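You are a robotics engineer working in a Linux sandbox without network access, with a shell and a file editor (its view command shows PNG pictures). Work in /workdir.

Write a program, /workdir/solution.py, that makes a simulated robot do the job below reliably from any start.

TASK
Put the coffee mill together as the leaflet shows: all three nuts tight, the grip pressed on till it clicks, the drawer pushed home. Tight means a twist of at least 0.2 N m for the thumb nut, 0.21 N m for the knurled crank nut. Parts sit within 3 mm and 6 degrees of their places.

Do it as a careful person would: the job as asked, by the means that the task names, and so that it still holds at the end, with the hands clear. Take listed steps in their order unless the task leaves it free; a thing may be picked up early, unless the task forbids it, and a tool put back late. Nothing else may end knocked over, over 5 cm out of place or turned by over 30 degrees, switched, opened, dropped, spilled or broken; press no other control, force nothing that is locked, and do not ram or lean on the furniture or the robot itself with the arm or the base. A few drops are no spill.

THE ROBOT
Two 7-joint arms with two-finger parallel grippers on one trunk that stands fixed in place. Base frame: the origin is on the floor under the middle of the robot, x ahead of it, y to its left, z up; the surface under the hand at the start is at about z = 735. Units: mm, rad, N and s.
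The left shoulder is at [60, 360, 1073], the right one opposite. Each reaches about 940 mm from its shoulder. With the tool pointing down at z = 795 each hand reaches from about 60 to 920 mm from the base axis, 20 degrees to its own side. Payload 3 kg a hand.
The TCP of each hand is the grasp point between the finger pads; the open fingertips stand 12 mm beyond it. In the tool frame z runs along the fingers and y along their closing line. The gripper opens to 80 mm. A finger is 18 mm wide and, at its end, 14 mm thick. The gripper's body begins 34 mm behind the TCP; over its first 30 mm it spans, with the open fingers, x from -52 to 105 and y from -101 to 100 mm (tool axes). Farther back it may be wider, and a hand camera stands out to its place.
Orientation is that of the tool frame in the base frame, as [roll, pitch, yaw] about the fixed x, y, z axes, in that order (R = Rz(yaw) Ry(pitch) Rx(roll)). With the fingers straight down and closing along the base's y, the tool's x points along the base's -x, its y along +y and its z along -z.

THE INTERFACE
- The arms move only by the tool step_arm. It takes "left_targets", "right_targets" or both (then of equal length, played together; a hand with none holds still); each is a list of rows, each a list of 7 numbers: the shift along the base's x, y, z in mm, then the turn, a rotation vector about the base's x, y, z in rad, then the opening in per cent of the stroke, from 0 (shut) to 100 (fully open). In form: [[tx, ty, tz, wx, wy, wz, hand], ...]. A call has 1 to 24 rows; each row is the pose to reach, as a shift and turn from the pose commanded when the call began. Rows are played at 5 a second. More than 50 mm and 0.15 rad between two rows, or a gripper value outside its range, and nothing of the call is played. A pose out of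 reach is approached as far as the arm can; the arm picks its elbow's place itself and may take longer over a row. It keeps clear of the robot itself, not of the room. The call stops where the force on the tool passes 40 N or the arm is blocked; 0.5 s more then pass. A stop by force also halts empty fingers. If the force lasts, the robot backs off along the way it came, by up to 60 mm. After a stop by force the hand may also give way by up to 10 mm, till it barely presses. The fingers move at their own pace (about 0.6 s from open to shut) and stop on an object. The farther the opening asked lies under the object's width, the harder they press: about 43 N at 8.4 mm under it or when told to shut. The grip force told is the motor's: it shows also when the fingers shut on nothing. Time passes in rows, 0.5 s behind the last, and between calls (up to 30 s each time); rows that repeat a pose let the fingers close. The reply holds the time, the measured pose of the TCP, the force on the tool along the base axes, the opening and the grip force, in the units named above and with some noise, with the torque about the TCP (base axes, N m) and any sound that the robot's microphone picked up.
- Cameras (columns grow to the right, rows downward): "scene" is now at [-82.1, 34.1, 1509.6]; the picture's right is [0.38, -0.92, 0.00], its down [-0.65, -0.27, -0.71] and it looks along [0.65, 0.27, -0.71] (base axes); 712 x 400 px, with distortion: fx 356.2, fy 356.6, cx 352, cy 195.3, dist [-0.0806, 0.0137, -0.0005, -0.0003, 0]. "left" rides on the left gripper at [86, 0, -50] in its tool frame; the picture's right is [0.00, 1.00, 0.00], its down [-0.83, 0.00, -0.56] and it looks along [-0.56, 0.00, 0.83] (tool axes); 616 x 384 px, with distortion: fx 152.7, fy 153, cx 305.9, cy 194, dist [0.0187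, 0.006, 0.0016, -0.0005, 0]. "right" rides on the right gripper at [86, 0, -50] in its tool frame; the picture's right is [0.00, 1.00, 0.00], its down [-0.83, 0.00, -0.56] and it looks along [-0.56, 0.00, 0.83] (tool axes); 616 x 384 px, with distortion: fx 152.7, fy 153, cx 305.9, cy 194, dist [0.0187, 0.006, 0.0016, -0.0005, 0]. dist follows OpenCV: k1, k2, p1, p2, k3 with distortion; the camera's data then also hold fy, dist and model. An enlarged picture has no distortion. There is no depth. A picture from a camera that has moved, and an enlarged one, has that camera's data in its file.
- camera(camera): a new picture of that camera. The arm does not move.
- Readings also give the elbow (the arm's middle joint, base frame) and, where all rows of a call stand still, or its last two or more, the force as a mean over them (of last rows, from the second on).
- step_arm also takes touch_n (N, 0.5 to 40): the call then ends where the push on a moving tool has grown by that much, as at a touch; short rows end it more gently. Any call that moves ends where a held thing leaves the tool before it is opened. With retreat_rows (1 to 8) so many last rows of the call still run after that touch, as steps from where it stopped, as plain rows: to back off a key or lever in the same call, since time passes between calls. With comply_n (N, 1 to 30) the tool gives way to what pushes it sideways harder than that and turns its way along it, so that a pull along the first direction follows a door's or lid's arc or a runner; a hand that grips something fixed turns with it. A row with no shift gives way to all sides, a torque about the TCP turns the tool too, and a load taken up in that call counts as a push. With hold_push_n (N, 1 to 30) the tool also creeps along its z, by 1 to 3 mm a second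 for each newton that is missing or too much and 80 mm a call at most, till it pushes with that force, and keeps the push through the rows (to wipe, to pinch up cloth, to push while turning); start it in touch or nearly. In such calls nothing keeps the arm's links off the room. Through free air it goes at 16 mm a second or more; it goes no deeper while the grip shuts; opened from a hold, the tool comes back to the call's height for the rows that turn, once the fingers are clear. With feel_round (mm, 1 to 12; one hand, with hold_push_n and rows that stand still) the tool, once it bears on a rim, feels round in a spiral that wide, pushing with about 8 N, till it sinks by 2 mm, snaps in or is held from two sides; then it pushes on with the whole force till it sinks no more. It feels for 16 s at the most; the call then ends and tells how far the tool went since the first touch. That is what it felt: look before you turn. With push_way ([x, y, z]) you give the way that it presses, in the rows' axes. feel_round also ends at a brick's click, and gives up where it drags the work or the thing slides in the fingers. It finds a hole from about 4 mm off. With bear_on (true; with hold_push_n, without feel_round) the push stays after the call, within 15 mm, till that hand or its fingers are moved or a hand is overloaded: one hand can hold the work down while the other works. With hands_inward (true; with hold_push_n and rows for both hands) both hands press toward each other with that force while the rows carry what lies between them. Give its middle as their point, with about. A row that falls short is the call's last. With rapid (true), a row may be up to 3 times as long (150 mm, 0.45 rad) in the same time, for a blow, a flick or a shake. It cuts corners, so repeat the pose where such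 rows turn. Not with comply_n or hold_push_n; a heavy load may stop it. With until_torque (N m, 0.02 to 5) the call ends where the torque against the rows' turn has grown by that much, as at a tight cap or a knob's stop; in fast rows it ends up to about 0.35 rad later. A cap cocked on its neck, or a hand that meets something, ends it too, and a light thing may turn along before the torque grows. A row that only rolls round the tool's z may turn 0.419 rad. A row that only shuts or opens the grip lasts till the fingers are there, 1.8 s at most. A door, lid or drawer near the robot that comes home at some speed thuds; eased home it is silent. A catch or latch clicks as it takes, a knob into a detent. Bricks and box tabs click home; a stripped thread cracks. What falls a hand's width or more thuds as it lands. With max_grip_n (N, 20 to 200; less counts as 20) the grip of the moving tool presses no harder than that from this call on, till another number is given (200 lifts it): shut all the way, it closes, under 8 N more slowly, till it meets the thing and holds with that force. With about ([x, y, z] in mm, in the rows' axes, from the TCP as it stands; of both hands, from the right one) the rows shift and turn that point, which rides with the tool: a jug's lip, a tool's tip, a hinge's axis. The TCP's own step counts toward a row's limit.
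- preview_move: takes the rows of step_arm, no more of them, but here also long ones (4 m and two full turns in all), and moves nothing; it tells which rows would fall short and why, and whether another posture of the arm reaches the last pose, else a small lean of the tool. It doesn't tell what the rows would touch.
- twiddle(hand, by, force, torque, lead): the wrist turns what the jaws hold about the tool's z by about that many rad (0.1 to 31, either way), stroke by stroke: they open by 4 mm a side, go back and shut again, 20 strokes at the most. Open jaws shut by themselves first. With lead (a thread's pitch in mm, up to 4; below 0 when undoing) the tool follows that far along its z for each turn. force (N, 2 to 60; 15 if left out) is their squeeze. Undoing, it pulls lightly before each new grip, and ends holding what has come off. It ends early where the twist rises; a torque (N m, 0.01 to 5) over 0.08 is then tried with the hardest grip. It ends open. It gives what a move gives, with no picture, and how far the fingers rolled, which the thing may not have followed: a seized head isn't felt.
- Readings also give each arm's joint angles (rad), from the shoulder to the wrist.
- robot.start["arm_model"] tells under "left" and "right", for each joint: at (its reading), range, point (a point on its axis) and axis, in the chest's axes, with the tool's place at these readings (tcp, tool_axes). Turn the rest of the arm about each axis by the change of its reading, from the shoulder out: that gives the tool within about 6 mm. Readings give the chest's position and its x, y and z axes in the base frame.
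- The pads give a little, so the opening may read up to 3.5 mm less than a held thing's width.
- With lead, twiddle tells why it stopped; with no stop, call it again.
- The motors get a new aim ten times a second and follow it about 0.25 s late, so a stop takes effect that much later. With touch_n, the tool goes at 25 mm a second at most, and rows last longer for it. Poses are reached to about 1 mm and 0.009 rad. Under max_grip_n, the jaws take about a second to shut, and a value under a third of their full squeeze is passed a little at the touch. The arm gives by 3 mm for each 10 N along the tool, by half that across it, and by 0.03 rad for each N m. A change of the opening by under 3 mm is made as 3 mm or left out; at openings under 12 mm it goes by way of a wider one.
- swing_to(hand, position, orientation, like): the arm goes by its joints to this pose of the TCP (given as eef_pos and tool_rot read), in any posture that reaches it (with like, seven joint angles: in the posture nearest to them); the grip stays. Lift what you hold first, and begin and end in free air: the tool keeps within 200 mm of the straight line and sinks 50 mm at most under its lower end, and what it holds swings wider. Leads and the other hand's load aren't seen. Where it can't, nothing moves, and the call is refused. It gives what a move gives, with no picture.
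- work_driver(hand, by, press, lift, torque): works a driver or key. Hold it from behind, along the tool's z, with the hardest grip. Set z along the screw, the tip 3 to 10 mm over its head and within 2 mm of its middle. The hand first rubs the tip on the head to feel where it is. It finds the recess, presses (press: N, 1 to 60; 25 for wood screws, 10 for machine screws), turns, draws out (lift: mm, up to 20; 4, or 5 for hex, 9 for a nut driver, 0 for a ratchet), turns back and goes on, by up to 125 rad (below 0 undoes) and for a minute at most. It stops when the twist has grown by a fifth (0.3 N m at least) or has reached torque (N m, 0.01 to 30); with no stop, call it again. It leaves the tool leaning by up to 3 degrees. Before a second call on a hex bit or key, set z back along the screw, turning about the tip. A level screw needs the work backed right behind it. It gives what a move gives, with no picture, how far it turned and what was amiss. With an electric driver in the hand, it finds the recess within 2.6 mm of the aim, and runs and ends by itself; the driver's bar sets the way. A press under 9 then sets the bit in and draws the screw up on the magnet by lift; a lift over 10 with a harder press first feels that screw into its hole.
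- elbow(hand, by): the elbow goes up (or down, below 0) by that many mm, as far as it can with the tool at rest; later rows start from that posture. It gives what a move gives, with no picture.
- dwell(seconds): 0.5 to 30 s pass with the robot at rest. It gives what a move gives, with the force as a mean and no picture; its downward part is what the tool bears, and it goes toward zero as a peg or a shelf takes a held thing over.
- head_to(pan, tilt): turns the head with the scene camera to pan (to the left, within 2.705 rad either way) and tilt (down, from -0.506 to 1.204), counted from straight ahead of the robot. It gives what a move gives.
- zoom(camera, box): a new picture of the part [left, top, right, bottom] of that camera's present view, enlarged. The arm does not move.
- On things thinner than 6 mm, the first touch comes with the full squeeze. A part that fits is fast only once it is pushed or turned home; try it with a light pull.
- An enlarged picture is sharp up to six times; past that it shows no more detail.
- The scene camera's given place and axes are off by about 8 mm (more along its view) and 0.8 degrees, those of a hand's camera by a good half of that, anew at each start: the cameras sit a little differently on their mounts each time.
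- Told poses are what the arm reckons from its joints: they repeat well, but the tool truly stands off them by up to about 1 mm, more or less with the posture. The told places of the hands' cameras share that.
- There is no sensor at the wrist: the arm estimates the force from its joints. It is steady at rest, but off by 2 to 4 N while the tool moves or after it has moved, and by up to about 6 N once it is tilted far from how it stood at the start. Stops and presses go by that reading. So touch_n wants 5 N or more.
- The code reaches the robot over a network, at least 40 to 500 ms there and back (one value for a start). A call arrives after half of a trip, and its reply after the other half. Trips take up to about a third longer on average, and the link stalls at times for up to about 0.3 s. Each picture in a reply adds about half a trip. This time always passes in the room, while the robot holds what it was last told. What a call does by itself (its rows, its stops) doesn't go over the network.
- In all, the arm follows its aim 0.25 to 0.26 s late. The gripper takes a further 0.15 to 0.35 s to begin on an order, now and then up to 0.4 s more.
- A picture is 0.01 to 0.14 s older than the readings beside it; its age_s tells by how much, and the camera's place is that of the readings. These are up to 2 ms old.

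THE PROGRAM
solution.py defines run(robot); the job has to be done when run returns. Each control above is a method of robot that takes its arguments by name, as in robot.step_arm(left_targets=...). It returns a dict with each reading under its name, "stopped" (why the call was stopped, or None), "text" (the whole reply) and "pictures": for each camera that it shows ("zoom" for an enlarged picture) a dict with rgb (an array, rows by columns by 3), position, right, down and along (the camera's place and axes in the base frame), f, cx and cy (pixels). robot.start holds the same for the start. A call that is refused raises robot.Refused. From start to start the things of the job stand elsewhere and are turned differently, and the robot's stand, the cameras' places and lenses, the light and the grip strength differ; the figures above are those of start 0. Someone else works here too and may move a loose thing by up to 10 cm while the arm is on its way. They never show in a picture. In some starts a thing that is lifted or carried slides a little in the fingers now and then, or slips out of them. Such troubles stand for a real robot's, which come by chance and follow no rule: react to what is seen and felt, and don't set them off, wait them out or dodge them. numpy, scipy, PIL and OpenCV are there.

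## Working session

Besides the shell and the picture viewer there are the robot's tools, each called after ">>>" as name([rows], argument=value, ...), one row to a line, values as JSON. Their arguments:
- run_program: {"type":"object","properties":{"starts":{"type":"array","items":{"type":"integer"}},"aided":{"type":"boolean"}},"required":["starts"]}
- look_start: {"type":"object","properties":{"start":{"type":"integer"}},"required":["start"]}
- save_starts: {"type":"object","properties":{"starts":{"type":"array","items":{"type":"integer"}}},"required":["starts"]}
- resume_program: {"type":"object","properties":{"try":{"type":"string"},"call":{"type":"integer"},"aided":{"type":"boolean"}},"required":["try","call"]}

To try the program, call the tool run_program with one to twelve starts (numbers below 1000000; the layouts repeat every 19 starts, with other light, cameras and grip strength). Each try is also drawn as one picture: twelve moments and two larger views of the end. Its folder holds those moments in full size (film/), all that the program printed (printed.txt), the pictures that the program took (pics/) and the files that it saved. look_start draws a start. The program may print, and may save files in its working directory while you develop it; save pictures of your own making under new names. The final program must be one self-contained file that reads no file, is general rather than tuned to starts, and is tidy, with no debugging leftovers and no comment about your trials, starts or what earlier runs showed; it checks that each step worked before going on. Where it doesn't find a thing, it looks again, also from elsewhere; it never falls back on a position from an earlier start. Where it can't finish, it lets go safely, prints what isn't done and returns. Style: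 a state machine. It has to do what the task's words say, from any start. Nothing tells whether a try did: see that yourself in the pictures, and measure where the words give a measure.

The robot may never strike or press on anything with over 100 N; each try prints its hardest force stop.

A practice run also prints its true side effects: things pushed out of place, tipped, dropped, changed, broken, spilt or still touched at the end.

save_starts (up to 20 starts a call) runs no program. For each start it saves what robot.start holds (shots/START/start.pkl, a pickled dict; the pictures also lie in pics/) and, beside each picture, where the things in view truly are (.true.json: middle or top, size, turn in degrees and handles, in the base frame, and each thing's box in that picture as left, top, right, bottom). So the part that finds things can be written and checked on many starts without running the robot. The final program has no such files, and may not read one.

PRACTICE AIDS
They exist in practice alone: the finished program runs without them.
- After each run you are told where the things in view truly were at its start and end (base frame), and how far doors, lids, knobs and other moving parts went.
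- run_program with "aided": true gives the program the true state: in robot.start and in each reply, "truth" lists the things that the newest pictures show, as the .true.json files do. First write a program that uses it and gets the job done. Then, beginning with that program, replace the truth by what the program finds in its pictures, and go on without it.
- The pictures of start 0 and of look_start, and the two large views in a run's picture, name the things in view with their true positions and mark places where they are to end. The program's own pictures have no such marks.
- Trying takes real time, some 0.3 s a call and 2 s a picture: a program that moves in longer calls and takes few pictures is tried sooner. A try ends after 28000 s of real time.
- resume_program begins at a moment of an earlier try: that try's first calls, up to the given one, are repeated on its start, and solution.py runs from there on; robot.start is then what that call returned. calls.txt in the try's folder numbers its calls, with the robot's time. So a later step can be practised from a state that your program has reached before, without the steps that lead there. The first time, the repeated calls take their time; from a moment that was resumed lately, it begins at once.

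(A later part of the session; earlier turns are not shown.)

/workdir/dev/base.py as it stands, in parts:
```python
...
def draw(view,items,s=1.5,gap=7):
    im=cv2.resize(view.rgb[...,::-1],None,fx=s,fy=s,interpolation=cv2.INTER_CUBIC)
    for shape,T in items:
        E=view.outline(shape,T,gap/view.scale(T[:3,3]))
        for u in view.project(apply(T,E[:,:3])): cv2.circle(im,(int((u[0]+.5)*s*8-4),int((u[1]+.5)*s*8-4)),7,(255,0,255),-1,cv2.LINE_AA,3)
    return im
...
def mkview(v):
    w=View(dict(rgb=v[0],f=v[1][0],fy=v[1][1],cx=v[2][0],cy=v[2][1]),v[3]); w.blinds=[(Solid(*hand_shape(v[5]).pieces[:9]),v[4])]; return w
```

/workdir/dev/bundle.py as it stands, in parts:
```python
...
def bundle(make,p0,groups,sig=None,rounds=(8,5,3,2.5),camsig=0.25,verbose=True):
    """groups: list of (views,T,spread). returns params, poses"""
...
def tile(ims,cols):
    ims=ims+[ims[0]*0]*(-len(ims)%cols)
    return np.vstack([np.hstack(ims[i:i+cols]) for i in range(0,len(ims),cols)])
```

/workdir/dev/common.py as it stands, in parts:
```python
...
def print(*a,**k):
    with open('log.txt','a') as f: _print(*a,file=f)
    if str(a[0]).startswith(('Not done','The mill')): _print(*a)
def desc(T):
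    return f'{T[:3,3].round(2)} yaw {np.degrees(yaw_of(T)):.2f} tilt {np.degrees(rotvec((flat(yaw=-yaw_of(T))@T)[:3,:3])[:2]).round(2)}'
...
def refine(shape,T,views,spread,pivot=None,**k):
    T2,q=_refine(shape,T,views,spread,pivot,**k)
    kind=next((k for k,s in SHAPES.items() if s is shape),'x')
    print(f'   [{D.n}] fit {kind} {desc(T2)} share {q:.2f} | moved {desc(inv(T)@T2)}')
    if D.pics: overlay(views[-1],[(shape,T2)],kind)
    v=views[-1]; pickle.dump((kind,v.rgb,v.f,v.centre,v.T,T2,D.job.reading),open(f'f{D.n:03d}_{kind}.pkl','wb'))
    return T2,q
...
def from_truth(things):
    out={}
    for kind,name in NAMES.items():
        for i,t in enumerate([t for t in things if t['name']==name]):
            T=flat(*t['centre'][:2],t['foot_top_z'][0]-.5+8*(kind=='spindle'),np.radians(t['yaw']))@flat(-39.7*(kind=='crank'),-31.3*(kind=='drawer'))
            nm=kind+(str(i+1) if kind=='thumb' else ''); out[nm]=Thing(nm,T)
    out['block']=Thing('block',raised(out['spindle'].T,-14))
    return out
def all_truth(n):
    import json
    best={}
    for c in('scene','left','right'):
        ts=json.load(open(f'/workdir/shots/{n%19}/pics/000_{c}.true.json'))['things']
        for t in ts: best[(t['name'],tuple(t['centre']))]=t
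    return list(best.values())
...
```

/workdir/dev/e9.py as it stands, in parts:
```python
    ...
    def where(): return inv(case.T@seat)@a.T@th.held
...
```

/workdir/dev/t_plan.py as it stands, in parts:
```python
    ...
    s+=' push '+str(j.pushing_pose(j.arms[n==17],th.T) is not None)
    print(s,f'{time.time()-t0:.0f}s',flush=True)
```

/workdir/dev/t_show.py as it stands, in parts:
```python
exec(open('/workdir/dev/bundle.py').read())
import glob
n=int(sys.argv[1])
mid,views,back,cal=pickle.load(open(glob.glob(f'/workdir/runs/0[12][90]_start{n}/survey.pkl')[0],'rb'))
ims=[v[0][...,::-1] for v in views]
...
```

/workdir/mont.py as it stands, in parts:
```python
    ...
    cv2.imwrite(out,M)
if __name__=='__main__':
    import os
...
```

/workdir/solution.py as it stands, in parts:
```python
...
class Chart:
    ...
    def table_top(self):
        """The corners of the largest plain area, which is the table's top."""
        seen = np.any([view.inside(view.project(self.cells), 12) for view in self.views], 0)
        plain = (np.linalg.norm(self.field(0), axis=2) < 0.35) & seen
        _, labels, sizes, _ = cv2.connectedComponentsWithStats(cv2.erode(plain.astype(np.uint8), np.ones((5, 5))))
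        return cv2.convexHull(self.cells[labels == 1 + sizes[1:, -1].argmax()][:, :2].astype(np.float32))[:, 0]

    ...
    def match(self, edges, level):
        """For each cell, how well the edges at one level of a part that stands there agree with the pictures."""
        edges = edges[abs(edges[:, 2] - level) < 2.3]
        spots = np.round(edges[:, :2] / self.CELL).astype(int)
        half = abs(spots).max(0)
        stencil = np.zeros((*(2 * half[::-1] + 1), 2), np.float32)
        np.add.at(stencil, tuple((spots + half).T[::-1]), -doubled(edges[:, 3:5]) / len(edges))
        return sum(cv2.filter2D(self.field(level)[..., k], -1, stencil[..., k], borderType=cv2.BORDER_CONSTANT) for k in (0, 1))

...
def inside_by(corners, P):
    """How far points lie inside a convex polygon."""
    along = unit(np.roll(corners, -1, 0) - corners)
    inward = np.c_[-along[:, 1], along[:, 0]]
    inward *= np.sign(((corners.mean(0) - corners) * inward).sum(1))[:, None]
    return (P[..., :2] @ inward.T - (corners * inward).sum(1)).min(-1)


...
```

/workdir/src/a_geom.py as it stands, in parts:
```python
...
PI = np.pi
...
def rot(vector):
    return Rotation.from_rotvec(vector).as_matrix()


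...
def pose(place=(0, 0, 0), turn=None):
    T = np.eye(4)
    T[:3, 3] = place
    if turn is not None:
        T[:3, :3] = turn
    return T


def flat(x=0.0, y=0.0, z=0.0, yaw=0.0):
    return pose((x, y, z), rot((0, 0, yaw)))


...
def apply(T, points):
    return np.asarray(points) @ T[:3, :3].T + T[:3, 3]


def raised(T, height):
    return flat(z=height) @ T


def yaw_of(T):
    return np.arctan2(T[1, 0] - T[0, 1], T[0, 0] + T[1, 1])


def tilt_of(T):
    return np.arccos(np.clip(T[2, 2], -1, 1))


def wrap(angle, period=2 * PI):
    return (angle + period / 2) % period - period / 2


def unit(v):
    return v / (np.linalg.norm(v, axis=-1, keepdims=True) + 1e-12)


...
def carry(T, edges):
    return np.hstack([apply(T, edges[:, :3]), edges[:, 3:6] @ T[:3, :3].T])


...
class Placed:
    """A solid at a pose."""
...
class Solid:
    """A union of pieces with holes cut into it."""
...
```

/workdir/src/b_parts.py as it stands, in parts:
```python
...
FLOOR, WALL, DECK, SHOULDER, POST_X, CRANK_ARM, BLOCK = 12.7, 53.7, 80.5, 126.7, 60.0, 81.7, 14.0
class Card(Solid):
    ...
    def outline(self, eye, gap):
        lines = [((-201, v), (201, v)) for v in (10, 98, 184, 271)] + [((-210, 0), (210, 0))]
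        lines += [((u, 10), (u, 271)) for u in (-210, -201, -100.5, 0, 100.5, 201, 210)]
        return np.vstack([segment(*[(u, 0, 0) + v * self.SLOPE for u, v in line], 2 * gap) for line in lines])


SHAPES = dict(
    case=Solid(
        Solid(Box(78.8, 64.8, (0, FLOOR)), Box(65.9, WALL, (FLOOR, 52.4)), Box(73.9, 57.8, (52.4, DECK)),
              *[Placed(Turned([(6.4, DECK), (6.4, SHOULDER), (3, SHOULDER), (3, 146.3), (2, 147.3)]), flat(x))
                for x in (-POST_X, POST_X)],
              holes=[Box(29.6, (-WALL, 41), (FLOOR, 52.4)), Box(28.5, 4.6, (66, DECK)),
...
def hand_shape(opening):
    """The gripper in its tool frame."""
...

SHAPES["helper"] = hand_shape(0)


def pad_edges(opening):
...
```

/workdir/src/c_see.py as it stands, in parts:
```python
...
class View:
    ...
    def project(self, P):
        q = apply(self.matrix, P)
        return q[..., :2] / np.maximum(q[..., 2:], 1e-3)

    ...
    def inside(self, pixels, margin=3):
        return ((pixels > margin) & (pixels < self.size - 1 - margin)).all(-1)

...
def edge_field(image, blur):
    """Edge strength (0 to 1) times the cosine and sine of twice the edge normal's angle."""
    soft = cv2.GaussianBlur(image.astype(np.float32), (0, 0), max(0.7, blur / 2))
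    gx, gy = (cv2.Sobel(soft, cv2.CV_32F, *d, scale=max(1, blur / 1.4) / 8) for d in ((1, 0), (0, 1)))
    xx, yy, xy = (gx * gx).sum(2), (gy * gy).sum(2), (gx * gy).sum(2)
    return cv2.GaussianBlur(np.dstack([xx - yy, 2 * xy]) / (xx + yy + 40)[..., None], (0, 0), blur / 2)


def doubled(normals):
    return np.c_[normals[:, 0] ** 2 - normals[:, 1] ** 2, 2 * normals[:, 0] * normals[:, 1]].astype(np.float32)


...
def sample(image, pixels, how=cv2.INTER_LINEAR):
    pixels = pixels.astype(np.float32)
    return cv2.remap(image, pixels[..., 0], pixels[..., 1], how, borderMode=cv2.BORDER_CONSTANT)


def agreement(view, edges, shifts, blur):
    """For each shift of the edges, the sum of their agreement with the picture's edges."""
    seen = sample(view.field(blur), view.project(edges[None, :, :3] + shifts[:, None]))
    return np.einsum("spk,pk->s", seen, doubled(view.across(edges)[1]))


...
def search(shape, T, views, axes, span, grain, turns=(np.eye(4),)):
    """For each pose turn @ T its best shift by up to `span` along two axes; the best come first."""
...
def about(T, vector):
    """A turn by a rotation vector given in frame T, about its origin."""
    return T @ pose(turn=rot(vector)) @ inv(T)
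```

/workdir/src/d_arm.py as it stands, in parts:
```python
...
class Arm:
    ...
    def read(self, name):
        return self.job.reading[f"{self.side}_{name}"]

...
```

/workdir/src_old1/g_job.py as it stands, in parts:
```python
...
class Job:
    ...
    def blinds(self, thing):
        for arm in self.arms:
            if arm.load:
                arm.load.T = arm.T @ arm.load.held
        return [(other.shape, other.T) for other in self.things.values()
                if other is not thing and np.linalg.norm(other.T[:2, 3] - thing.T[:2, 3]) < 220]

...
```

View /workdir/pics/sv.jpg

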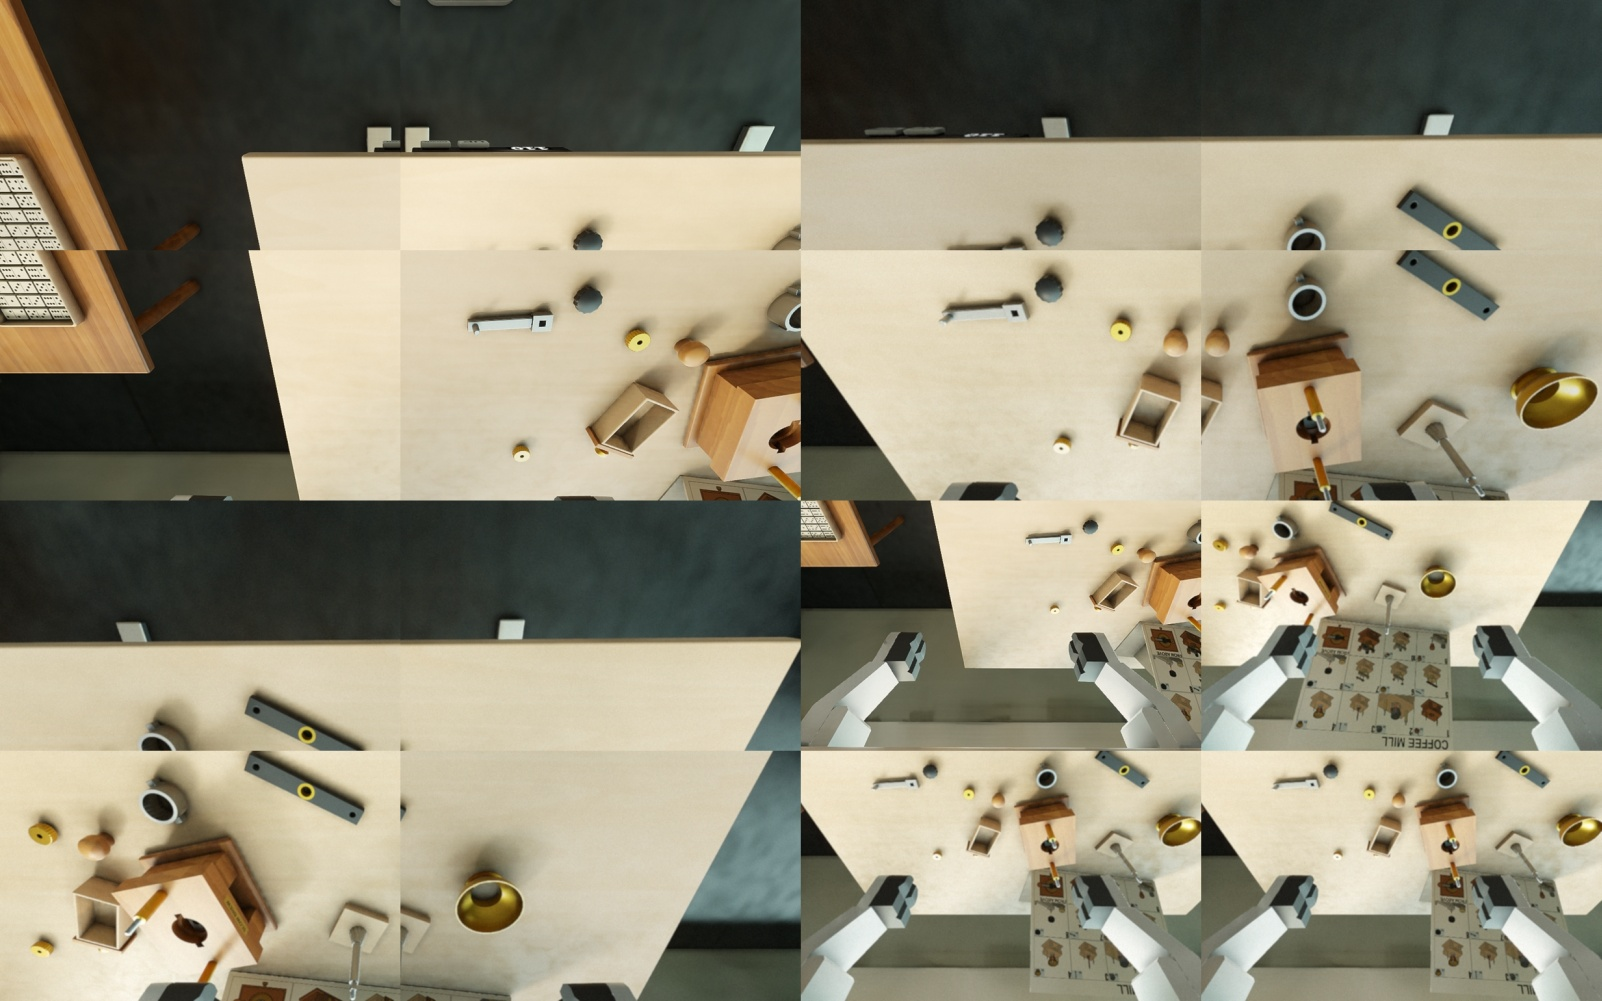

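```bash
cd /workdir && cp -r src src_old3 && cat > src/c_zfind.py <<'EOF'


# ---------------------------------------------------------------- finding things on the table

# The heights of each thing's level edges, and the angle after which it looks the same again.
LEVELS = dict(leaflet=(0, 88), case=(DECK,), drawer=(37.5,), hopper=(45,), bridge=(10,), stand=(BLOCK,),
              crank=(10,), ring=(27,), thumb=(BLOCK,), grip=(24.6,), knurled=(16,))
PERIODS = dict(leaflet=2 * PI, case=PI, drawer=2 * PI, bridge=PI, stand=PI / 2, crank=2 * PI)
# Bounds on how much lighter, redder and yellower than the table round it a small part looks (logarithms).
TINTS = dict(thumb=((-1.1, -0.1, 0.08), (0.2, 0.2, 3)), knurled=((-5, -1, -1), (-0.4, 0.08, 0.14)),
             grip=((-1.1, 0.09, 0.15), (-0.1, 0.6, 0.8)), ring=((-5, -1, -1), (-0.2, 0.1, 0.28)))
# The tilt at which a round part lies on its side.
LYING = dict(ring=PI / 2, spindle=1.65, hopper=1.19, thumb=PI / 2, knurled=PI / 2, grip=PI / 2)
ON_TABLE = (5, 5, 0.5, 0.003, 0.003, 0.1)
TIPPED = (5, 5, 0.7, 0.04, 0.04, 0.1)
XY = np.eye(3)[:2]


def tipped(T):
    return tilt_of(T) > 0.3


def grounded(shape, T, level=0.0):
    return raised(T, level - apply(T, shape.skin)[:, 2].min())


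def middle_of(shape, T):
    return apply(T, shape.ends.mean(0))


def settle(shape, T, views, reaches=(8, 5, 4, 3, 2.5)):
    """Refines the pose of a thing that rests on something level."""
    return refine(shape, T, views, TIPPED if tipped(T) else ON_TABLE, pose(middle_of(shape, T)), reaches)


class Chart:
    """Pictures laid together on level planes over a rectangle of the table; `stations` groups them by viewpoint."""

    CELL = 2.0

    def __init__(self, stations, low, high, table):
        self.stations, self.views, self.fields = stations, sum(stations, []), {}
        self.cells = np.dstack(np.meshgrid(*[np.arange(a, b, self.CELL) for a, b in zip(low, high)], [table]))
        self.allowed = np.ones(self.cells.shape[:2], bool)
        self.masks = [np.ones(view.rgb.shape[:2], np.uint8) for view in self.views]

    def table_top(self):
        """The corners of the largest plain area, which is the table's top."""
        seen = np.any([view.inside(view.project(self.cells), 12) for view in self.views], 0)
        plain = (np.linalg.norm(self.field(0), axis=2) < 0.35) & seen
        _, labels, sizes, _ = cv2.connectedComponentsWithStats(cv2.erode(plain.astype(np.uint8), np.ones((5, 5))))
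        return cv2.convexHull(self.cells[labels == 1 + sizes[1:, -1].argmax()][:, :2].astype(np.float32))[:, 0]

    def explain(self, shape, T):
        """Takes a known thing out of the pictures, and its place out of the search."""
        P = apply(T, shape.skin)
        self.fields = {}
        self.allowed &= inside_by(cv2.convexHull(P[:, :2].astype(np.float32))[:, 0], self.cells) < -5
        for view, mask in zip(self.views, self.masks):
            view.blinds.append((shape, T))
            for piece in shape.pieces:
                Q = apply(T, piece.skin) if isinstance(piece, Solid) else apply(T, Solid(piece).skin)
                Q = Q[apply(inv(view.T), Q)[:, 2] > 20]
                if len(Q):
                    cv2.fillConvexPoly(mask, cv2.convexHull(view.project(Q).astype(np.int32)), 0)

    def field(self, level):
        if level not in self.fields:
            size = 2 * np.array(self.cells.shape[1::-1])
            total, count = np.zeros((*size[::-1], 2), np.float32), np.full((*size[::-1], 1), 1e-3, np.float32)
            corner = self.cells[0, 0] + (-self.CELL / 4, -self.CELL / 4, level)
            plane = np.array([(self.CELL / 2, 0, 0, 0), (0, self.CELL / 2, 0, 0), (*corner, 1)]).T
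            for view, mask in zip(self.views, self.masks):
                image = cv2.warpPerspective(np.dstack([view.rgb, mask]), view.matrix @ plane, size,
                                            flags=cv2.INTER_LINEAR | cv2.WARP_INVERSE_MAP)
                seen = cv2.erode(image[..., 3], np.ones((9, 9)))
                x, y, w, h = cv2.boundingRect(seen)
                part = np.s_[y:y + h, x:x + w]
                if w:
                    total[part] += edge_field(image[part][..., :3], 1.4) * seen[part][..., None]
                    count[part] += seen[part][..., None]
            self.fields[level] = cv2.resize(cv2.GaussianBlur(total / count, (0, 0), 1.2), size // 2, interpolation=cv2.INTER_AREA)
        return self.fields[level]

    def match(self, edges, level):
        """For each cell, how well the edges at one level of a part that stands there agree with the pictures."""
        edges = edges[abs(edges[:, 2] - level) < 2.3]
        spots = np.round(edges[:, :2] / self.CELL).astype(int)
        half = abs(spots).max(0)
        stencil = np.zeros((*(2 * half[::-1] + 1), 2), np.float32)
        np.add.at(stencil, tuple((spots + half).T[::-1]), -doubled(edges[:, 3:5]) / len(edges))
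        return sum(cv2.filter2D(self.field(level)[..., k], -1, stencil[..., k], borderType=cv2.BORDER_CONSTANT) for k in (0, 1))

    def peaks(self, score, apart, count):
        score, found = np.where(self.allowed, score, 0), []
        while len(found) < count and score.max() > 0:
            found.append(np.unravel_index(score.argmax(), score.shape))
            score[np.linalg.norm(self.cells - self.cells[found[-1]], axis=2) < apart] = 0
        return found

    def clutter(self, count):
        """The places with the most edges that no known thing explains."""
        density = cv2.GaussianBlur(np.linalg.norm(self.field(8), axis=2) * self.allowed, (0, 0), 5)
        return [self.cells[at] for at in self.peaks(density - 0.07, 35, count)]

    def guesses(self, kind, count):
        """The likeliest poses of an upright thing."""
        shape = SHAPES[kind]
        edges = shape.outline(np.array([0, 0, 1e4]), 1.0)
        edges = edges[abs(edges[:, 5]) < 0.1]
        yaws = np.arange(0, PERIODS.get(kind, 1e-3), 3.6 / abs(shape.ends[:, :2]).max())
        best, turn = np.zeros((2, *self.allowed.shape))
        for yaw in yaws[np.sin(yaws) < -0.6] if kind == "leaflet" else yaws:
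            score = np.prod([self.match(carry(flat(yaw=yaw), edges), level).clip(0) for level in LEVELS[kind]], 0)
            turn, best = np.where(score > best, yaw, turn), np.maximum(best, score)
        return [flat(*self.cells[at], turn[at]) for at in self.peaks(best, min(6 + 0.6 * shape.ends[1, 0], 30), count)]

    def fit(self, kind, T):
        """The likeness and the pose of an upright thing near a guess, from the station that shows it best."""
        shape, fits = SHAPES[kind], [(0.0, T)]
        turns = [about(T, (0, 0, a)) for a in np.arange(0, PI, 0.13)] if kind == "ring" else [np.eye(4)]
        if kind == "leaflet":
            T = search(shape, T, self.views, T[:3, :2].T * [[1], [0.1]], 110, 3)[0]
        for station in self.stations:
            views = [view for view in station if view.inside(view.project(apply(T, shape.skin))).mean() > 0.1]
            if views:
                found = settle(shape, search(shape, T, views, XY, 5, 1, turns)[0], views, (4, 3, 2.5))[0]
                fits.append((likeness(shape, found, views) * tinted(kind, found, views), found))
        return max(fits, key=lambda fit: fit[0])

    def find(self, kinds, count):
        """The poses of upright things of these kinds; the best fits take their places first."""
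        kinds, found = list(kinds), []
        fits = [(*self.fit(kind, T), kind) for kind in dict.fromkeys(kinds) for T in self.guesses(kind, count)]
        for score, T, kind in sorted(fits, key=lambda fit: -fit[0]):
            free = self.allowed.flat[np.linalg.norm(self.cells - middle_of(SHAPES[kind], T), axis=2).argmin()]
            note(f"find {kind} {score:.2f} {free and kind in kinds}", T)
            if kind in kinds and free and score > 0.25:
                kinds.remove(kind)
                found.append((kind, T))
                self.explain(SHAPES[kind], T)
        return found


def likeness(shape, T, views):
    """The mean agreement of a thing's outline with the pictures' edges; a mere glimpse counts for less."""
    total, count = 0, len(shape.outline(apply(inv(T), views[0].T[:3, 3]), 2.0))
    seen = 0
    for view in views:
        E = view.outline(shape, T, 2.0)
        if len(E):
            total, seen = total + agreement(view, carry(T, E), np.zeros((1, 3)), 1)[0], seen + len(E)
    return total / max(seen, 0.7 * count)


def colour(P, views):
    """The median colour of the pictures at these points, as logarithms of lightness, redness and yellowness."""
    pixels = np.vstack([np.ones((1, 3))] + [sample(view.image, view.project(P)[None])[0][view.inside(view.project(P))] for view in views])
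    red, green, blue = np.log(pixels + 5).T
    return np.median([(red + green + blue) / 3, red - green, green - blue], 1)


def tint(kind, T, views):
    shape = SHAPES[kind]
    middle = middle_of(shape, T)
    ring = [(*middle[:2] + 42 * rot((0, 0, a))[0, :2], apply(T, shape.skin)[:, 2].min()) for a in np.arange(0, 2 * PI, 0.1)]
    return colour(middle + 0.8 * (apply(T, shape.skin) - middle), views) - colour(np.array(ring), views)


def tinted(kind, T, views):
    """Whether what lies at a pose has the colour of that part."""
    if kind not in TINTS:
        return True
    low, high = TINTS[kind]
    found = tint(kind, T, views)
    return bool((found > low).all() and (found < high).all())


def inside_by(corners, P):
    """How far points lie inside a convex polygon."""
    along = unit(np.roll(corners, -1, 0) - corners)
    inward = np.c_[-along[:, 1], along[:, 0]]
    inward *= np.sign(((corners.mean(0) - corners) * inward).sum(1))[:, None]
    return (P[..., :2] @ inward.T - (corners * inward).sum(1)).min(-1)
EOF
python3 - <<'EOF'
p='/workdir/src/b_parts.py'; s=open(p).read()
s=s.replace('''SHAPES["helper"] = hand_shape(0)
''','''SHAPES["helper"] = hand_shape(0)
SHAPES["stand"] = Solid(SHAPES["block"], Placed(SHAPES["spindle"], flat(z=BLOCK)))
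''')
open(p,'w').write(s)
EOF
cat > dev/t_find.py <<'EOF'
exec(open('/workdir/dev/bundle.py').read())
import glob
LOG=[]
def note(tag,T): LOG.append((tag,T))
def load(n):
    mid,views,back,cal=pickle.load(open(glob.glob(f'/workdir/runs/0[12][90]_start{n}/survey.pkl')[0],'rb'))
    vs=[mkview(v) for v in views]
    return mid,[vs[k:k+4] for k in (0,4,8)],[[mkview(v)] for v in back]
if __name__=='__main__':
  for n in map(int,sys.argv[1:]):
    mid,st,back=load(n); LOG.clear()
    tr=from_truth(all_truth(n)); tr['stand']=tr.pop('block'); tr.pop('spindle'); t0=time.time()
    ch=Chart(st,(330,mid[1]-700),(960,mid[1]+700),734.5)
    top=ch.table_top(); ch.allowed=inside_by(top,ch.cells)>8
    wide=Chart(back,(500,mid[1]-700),(1010,mid[1]+800),734.5)
    got=ch.find(['case'],2)
    for k,T in got: wide.explain(SHAPES[k],T)
    leaf=wide.find(['leaflet'],5)
    for k,T in leaf: ch.explain(SHAPES[k],T)
    got+=leaf+ch.find(['drawer','hopper','bridge','stand','crank','ring'],3)+ch.find(['thumb','thumb','grip','knurled'],5)
    s=f'{n}'; rej={}
    for tag,T in LOG:
        _,kind,q,ok=tag.split(); q=float(q)
        d,nm=min((np.linalg.norm(t.T[:2,3]-T[:2,3]),k) for k,t in tr.items())
        e=abs(np.degrees(wrap(yaw_of(T)-yaw_of(tr[nm].T),PERIODS.get(kind,PI)))) if kind in PERIODS or kind=='ring' else 0
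        good=d<5 and nm.startswith(kind) and e<5
        if ok=='True' and q>.25: s+=f' {kind[:2]}{q*100:.0f}'+('' if good else f'({T[0,3]:.0f},{T[1,3]:.0f},{np.degrees(yaw_of(T)):.0f}'+(f' d{d:.0f} e{e:.0f})' if d<15 else ')'))
        elif d>12 or not nm.startswith(kind): rej[kind[:2]]=max(rej.get(kind[:2],0),int(q*100))
    pickle.dump((got,top),open(f'/workdir/dev/got{n}.pkl','wb'))
    print(s,len(got),'|',' '.join(f'{k}{v}' for k,v in rej.items() if v>22),f'{time.time()-t0:.0f}s',flush=True)
EOF
(python3 dev/t_find.py 0 1 2 3 4 5 6 7 8 9 > /tmp/a.txt 2>&1 &) ; timeout 560 python3 dev/t_find.py 10 11 12 13 14 15 16 17 18; cat /tmp/a.txt
```

```text
10 ca60 br83 dr74 ho73(682,667,0 d9 e0) ri66 st60 cr60 gr79 kn79 th76(593,155,0 d5 e0) th64(799,44,0 d6 e0) 11 | dr46 br42 cr31 th45 kn45 31s
11 ca72 le48(844,559,-81) ho79 dr78 br75 cr70 ri69 st68 kn79 th76 gr74 th71 12 | le48 dr56 cr38 br36 ho27 kn55 28s
12 ca70 le53(810,545,-97) br90 ho82 st73 dr71 ri68 cr60 kn84 th81 th78 gr72 12 | le53 dr54 br46 cr34 ho28 th52 kn47 29s
13 ca64 le50(724,831,-97) ho89 br77 dr73 ri73 st68 cr68 th85 kn81 th80 gr75 12 | le50 dr61 br43 cr38 st30 ri24 th32 30s
14 ca71 le51(836,637,-91) br85 ho84 cr71 ri70 dr67 st64 kn80 gr75 th71 th63 12 | le51 dr56 cr48 br42 ho35 st27 th37 kn35 gr28 26s
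15 ca69 le51(787,526,-93) ho89 br77 dr76 ri72 st70 cr59 kn86 th77 th75 11 | le50 dr51 br35 cr26 ho23 kn55 27s
16 ca65 le58(688,792,-85) ho90 br88 ri79 st69 cr68 dr66 th80 kn80(803,413,0 d9 e0) th76 gr76 12 | le57 dr47 br47 cr43 ri42 ho28 st28 kn55 27s
17 ca66 le53(862,-281,-95) br91 ho86 ri68(515,-174,51 d2 e19) dr67 cr66(742,-454,-94 d6 e0) st62 th82 th81 kn79 gr64(561,-651,0 d5 e0) 12 | le53 br55 dr50 cr42 ho28 32s
18 ca70 le54(812,655,-95) br89 ho84 ri81 dr79 st77 cr69 th84 kn79 gr74 th70 12 | le54 br60 dr57 cr42 th31 31s
0 ca70 le50(734,727,-81) ho84 br83 dr73 ri68 st65 cr62 kn85 th80 th77 gr69 12 | le50 dr56 ri45 br43 ho35 cr34 th55 29s
1 ca69 le55(755,662,-81) ho91 br80 ri80 dr73 cr72 st66 gr82 kn79 th77 th76 12 | le54 dr65 br40 cr36 ho27 kn54 28s
2 ca68 le53(734,680,-97) ho85 br75 dr74 cr69 ri68 st61 gr82 kn77(401,180,0 d6 e0) th74 th73 12 | ca23 le53 dr54 ri42 br35 st33 cr33 ho26 th38 26s
3 ca67 le55(786,686,-93) br89 ho86 dr79 ri69 st68 cr64 kn84 th79 th78 gr69 12 | le55 dr64 br51 cr36 ri31 ho28 th33 28s
4 ca68 le49(870,554,-85) ho90 br90 ri74 st69 cr67 dr65 th81 gr78 kn76 th75 12 | le49 dr45 cr37 br36 ri33 ho26 29s
5 ca69 le47(836,581,-93) br89 ho87 ri79 dr70 st67 cr64 th77 kn76 th75 gr69 12 | le47 dr57 br41 cr28 ho27 ri26 st23 27s
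6 ca66 le49(806,673,-91) br89 ho88 st71 ri71 cr69 dr64 kn83 th77 th77 gr74 12 | le49 dr50 br47 ri40 cr36 28s
7 ca69 le50(749,717,-90) ho85 br79 ri71 cr70 dr66 st60 kn77 th75 th74 gr62 12 | le50 br50 dr47 cr46 ri38 ho27 28s
8 ca73 le58(832,639,-90) br85 ho83 dr79 ri72 st65 cr63 gr76 th76 kn75 th69 12 | le57 dr61 cr52 br46 ri33 gr50 29s
```

```bash
cd /workdir; tail -1 /tmp/a.txt; cat > dev/t_tint.py <<'EOF'
__name__='x'; exec(open('/workdir/dev/t_find.py').read())
R={}
for n in range(19):
    mid,st,back=load(n); tr=from_truth(all_truth(n)); got,top=pickle.load(open(f'/workdir/dev/got{n}.pkl','rb'))
    for nm in('thumb1','thumb2','grip','knurled','ring'):
        t=tr[nm]
        for station in st:
            vs=[v for v in station if v.inside(v.project(apply(t.T,t.shape.skin))).mean()>.1]
            if not vs: continue
            for v in vs: v.blinds=v.blinds[:1]+[(SHAPES[k],T) for k,T in got if k in('case','leaflet')]
            T=settle(t.shape,search(t.shape,t.T,vs,XY,10,1)[0],vs,(4,3,2.5))[0]
            q=likeness(t.shape,T,vs)
            if q>.55: R.setdefault(t.kind,[]).append(tint(t.kind,T,vs))
            if n==15 and nm=='grip': print(q,tint(t.kind,T,vs))
for k,v in R.items(): print(k,len(v),np.percentile(v,[0,5,50,95,100],axis=0).T.round(2).tolist())
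mid,st,back=load(10); wide=Chart(back,(500,mid[1]-700),(1010,mid[1]+800),734.5)
got,top=pickle.load(open(f'/workdir/dev/got10.pkl','rb')); wide.explain(SHAPES['case'],got[0][1])
for T in wide.guesses('leaflet',8): q,T2=wide.fit('leaflet',T); print(desc(T),round(q,2),desc(T2))
EOF
python3 dev/t_tint.py
```

```text
9 ca68 le50(866,592,-88) br79 ho75 ri71 cr70 dr66 st60 kn87 gr80 th74 th65 12 | le50 dr52 cr44 br39 ri28 kn39 th32 29s
0.64120865 [-0.63  0.3   0.49]
0.80854356 [-0.68  0.31  0.47]
thumb 88 [[-1.05, -0.87, -0.21, 0.08, 0.14], [-0.05, -0.04, 0.01, 0.16, 0.17], [-0.03, 0.08, 0.64, 1.09, 1.21]]
grip 41 [[-0.82, -0.79, -0.58, -0.33, -0.17], [0.1, 0.18, 0.27, 0.39, 0.4], [0.27, 0.34, 0.45, 0.53, 0.58]]
knurled 41 [[-1.54, -1.43, -1.13, -0.89, -0.15], [-0.2, -0.18, -0.11, 0.04, 0.05], [-0.24, -0.19, -0.11, 0.04, 0.1]]
ring 40 [[-1.52, -1.39, -0.9, -0.58, -0.48], [-0.08, -0.03, 0.03, 0.08, 0.15], [-0.06, 0.0, 0.06, 0.14, 0.14]]
[818.   654.13 734.5 ] yaw -142.06 tilt [0. 0.] 0.17 [837.36 669.74 734.51] yaw -142.20 tilt [-0.01  0.  ]
[846.   676.13 734.5 ] yaw -142.06 tilt [0. 0.] 0.17 [837.74 670.05 734.51] yaw -142.28 tilt [-0.  0.]
[794.   636.13 734.5 ] yaw -142.06 tilt [0. 0.] 0.17 [837.83 670.08 734.51] yaw -142.18 tilt [-0.  0.]
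[842.   858.13 734.5 ] yaw -143.03 tilt [0. 0.] 0.08 [848.28 863.39 734.52] yaw -143.19 tilt [-0. -0.]
[870.   696.13 734.5 ] yaw -142.06 tilt [0. 0.] 0.17 [833.96 666.84 734.48] yaw -142.28 tilt [0.01 0.  ]
[904.   674.13 734.5 ] yaw -137.20 tilt [0. 0.] 0.12 [955.82 735.74 734.51] yaw -137.55 tilt [-0.01  0.01]
[932.   700.13 734.5 ] yaw -137.20 tilt [0. 0.] 0.11 [958.1  736.88 734.51] yaw -137.51 tilt [-0.01  0.  ]
[866.   876.13 734.5 ] yaw -143.03 tilt [0. 0.] 0.08 [848.11 863.27 734.51] yaw -143.21 tilt [-0. -0.]
```

```bash
cd /workdir && cat > dev/t_leaf.py <<'EOF'
__name__='x'; exec(open('/workdir/dev/t_find.py').read())
n=int(sys.argv[1])
mid,st,back=load(n); got,top=pickle.load(open(f'/workdir/dev/got{n}.pkl','rb')); ims=[]
for b in back:
    wide=Chart([b],(500,mid[1]-700),(1010,mid[1]+800),734.5); wide.explain(SHAPES['case'],got[0][1])
    fits=[]
    for T in wide.guesses('leaflet',4): q,T2=wide.fit('leaflet',T); print(desc(T),round(q,2),desc(T2)); fits.append((q,T2))
    ims.append(draw(b[0],[(SHAPES['leaflet'],max(fits,key=lambda f:f[0])[1])] if fits else [],1.2,5)); print()
cv2.imwrite('/workdir/pics/sv.jpg',tile(ims,2))
EOF
python3 dev/t_leaf.py 10
```

```text
[842.   372.13 734.5 ] yaw -136.22 tilt [0. 0.] 0.16 [891.83 419.65 734.5 ] yaw -136.39 tilt [ 0.01 -0.  ]
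[818.   350.13 734.5 ] yaw -136.22 tilt [0. 0.] 0.16 [892.19 419.92 734.5 ] yaw -136.40 tilt [ 0.01 -0.  ]
[886.   414.13 734.5 ] yaw -130.38 tilt [0. 0.] 0.14 [939.95 458.75 734.49] yaw -130.75 tilt [ 0.01 -0.  ]
[854.   416.13 734.5 ] yaw -143.03 tilt [0. 0.] 0.24 [926.24 471.19 734.49] yaw -143.76 tilt [0.01 0.  ]

[902.   592.13 734.5 ] yaw -99.25 tilt [0. 0.] 0.43 [891.61 529.08 734.49] yaw -99.09 tilt [0.01 0.01]
[564.   506.13 734.5 ] yaw -117.74 tilt [0. 0.] 0.1 [579.46 534.38 734.5 ] yaw -118.68 tilt [0.   0.01]
[586.   548.13 734.5 ] yaw -117.74 tilt [0. 0.] 0.09 [579.06 535.6  734.5 ] yaw -117.89 tilt [-0. -0.]
[896.   556.13 734.5 ] yaw -99.25 tilt [0. 0.] 0.43 [891.66 529.03 734.48] yaw -99.11 tilt [0.01 0.01]

[810.   648.13 734.5 ] yaw -142.06 tilt [0. 0.] 0.17 [833.27 666.64 734.48] yaw -142.24 tilt [ 0.01 -0.  ]
[838.   670.13 734.5 ] yaw -142.06 tilt [0. 0.] 0.17 [833.03 666.46 734.48] yaw -142.24 tilt [ 0.01 -0.  ]
[862.   690.13 734.5 ] yaw -142.06 tilt [0. 0.] 0.17 [833.96 666.84 734.48] yaw -142.28 tilt [0.01 0.  ]
[896.   668.13 734.5 ] yaw -137.20 tilt [0. 0.] 0.13 [903.37 676.13 734.51] yaw -137.09 tilt [-0. -0.]
```

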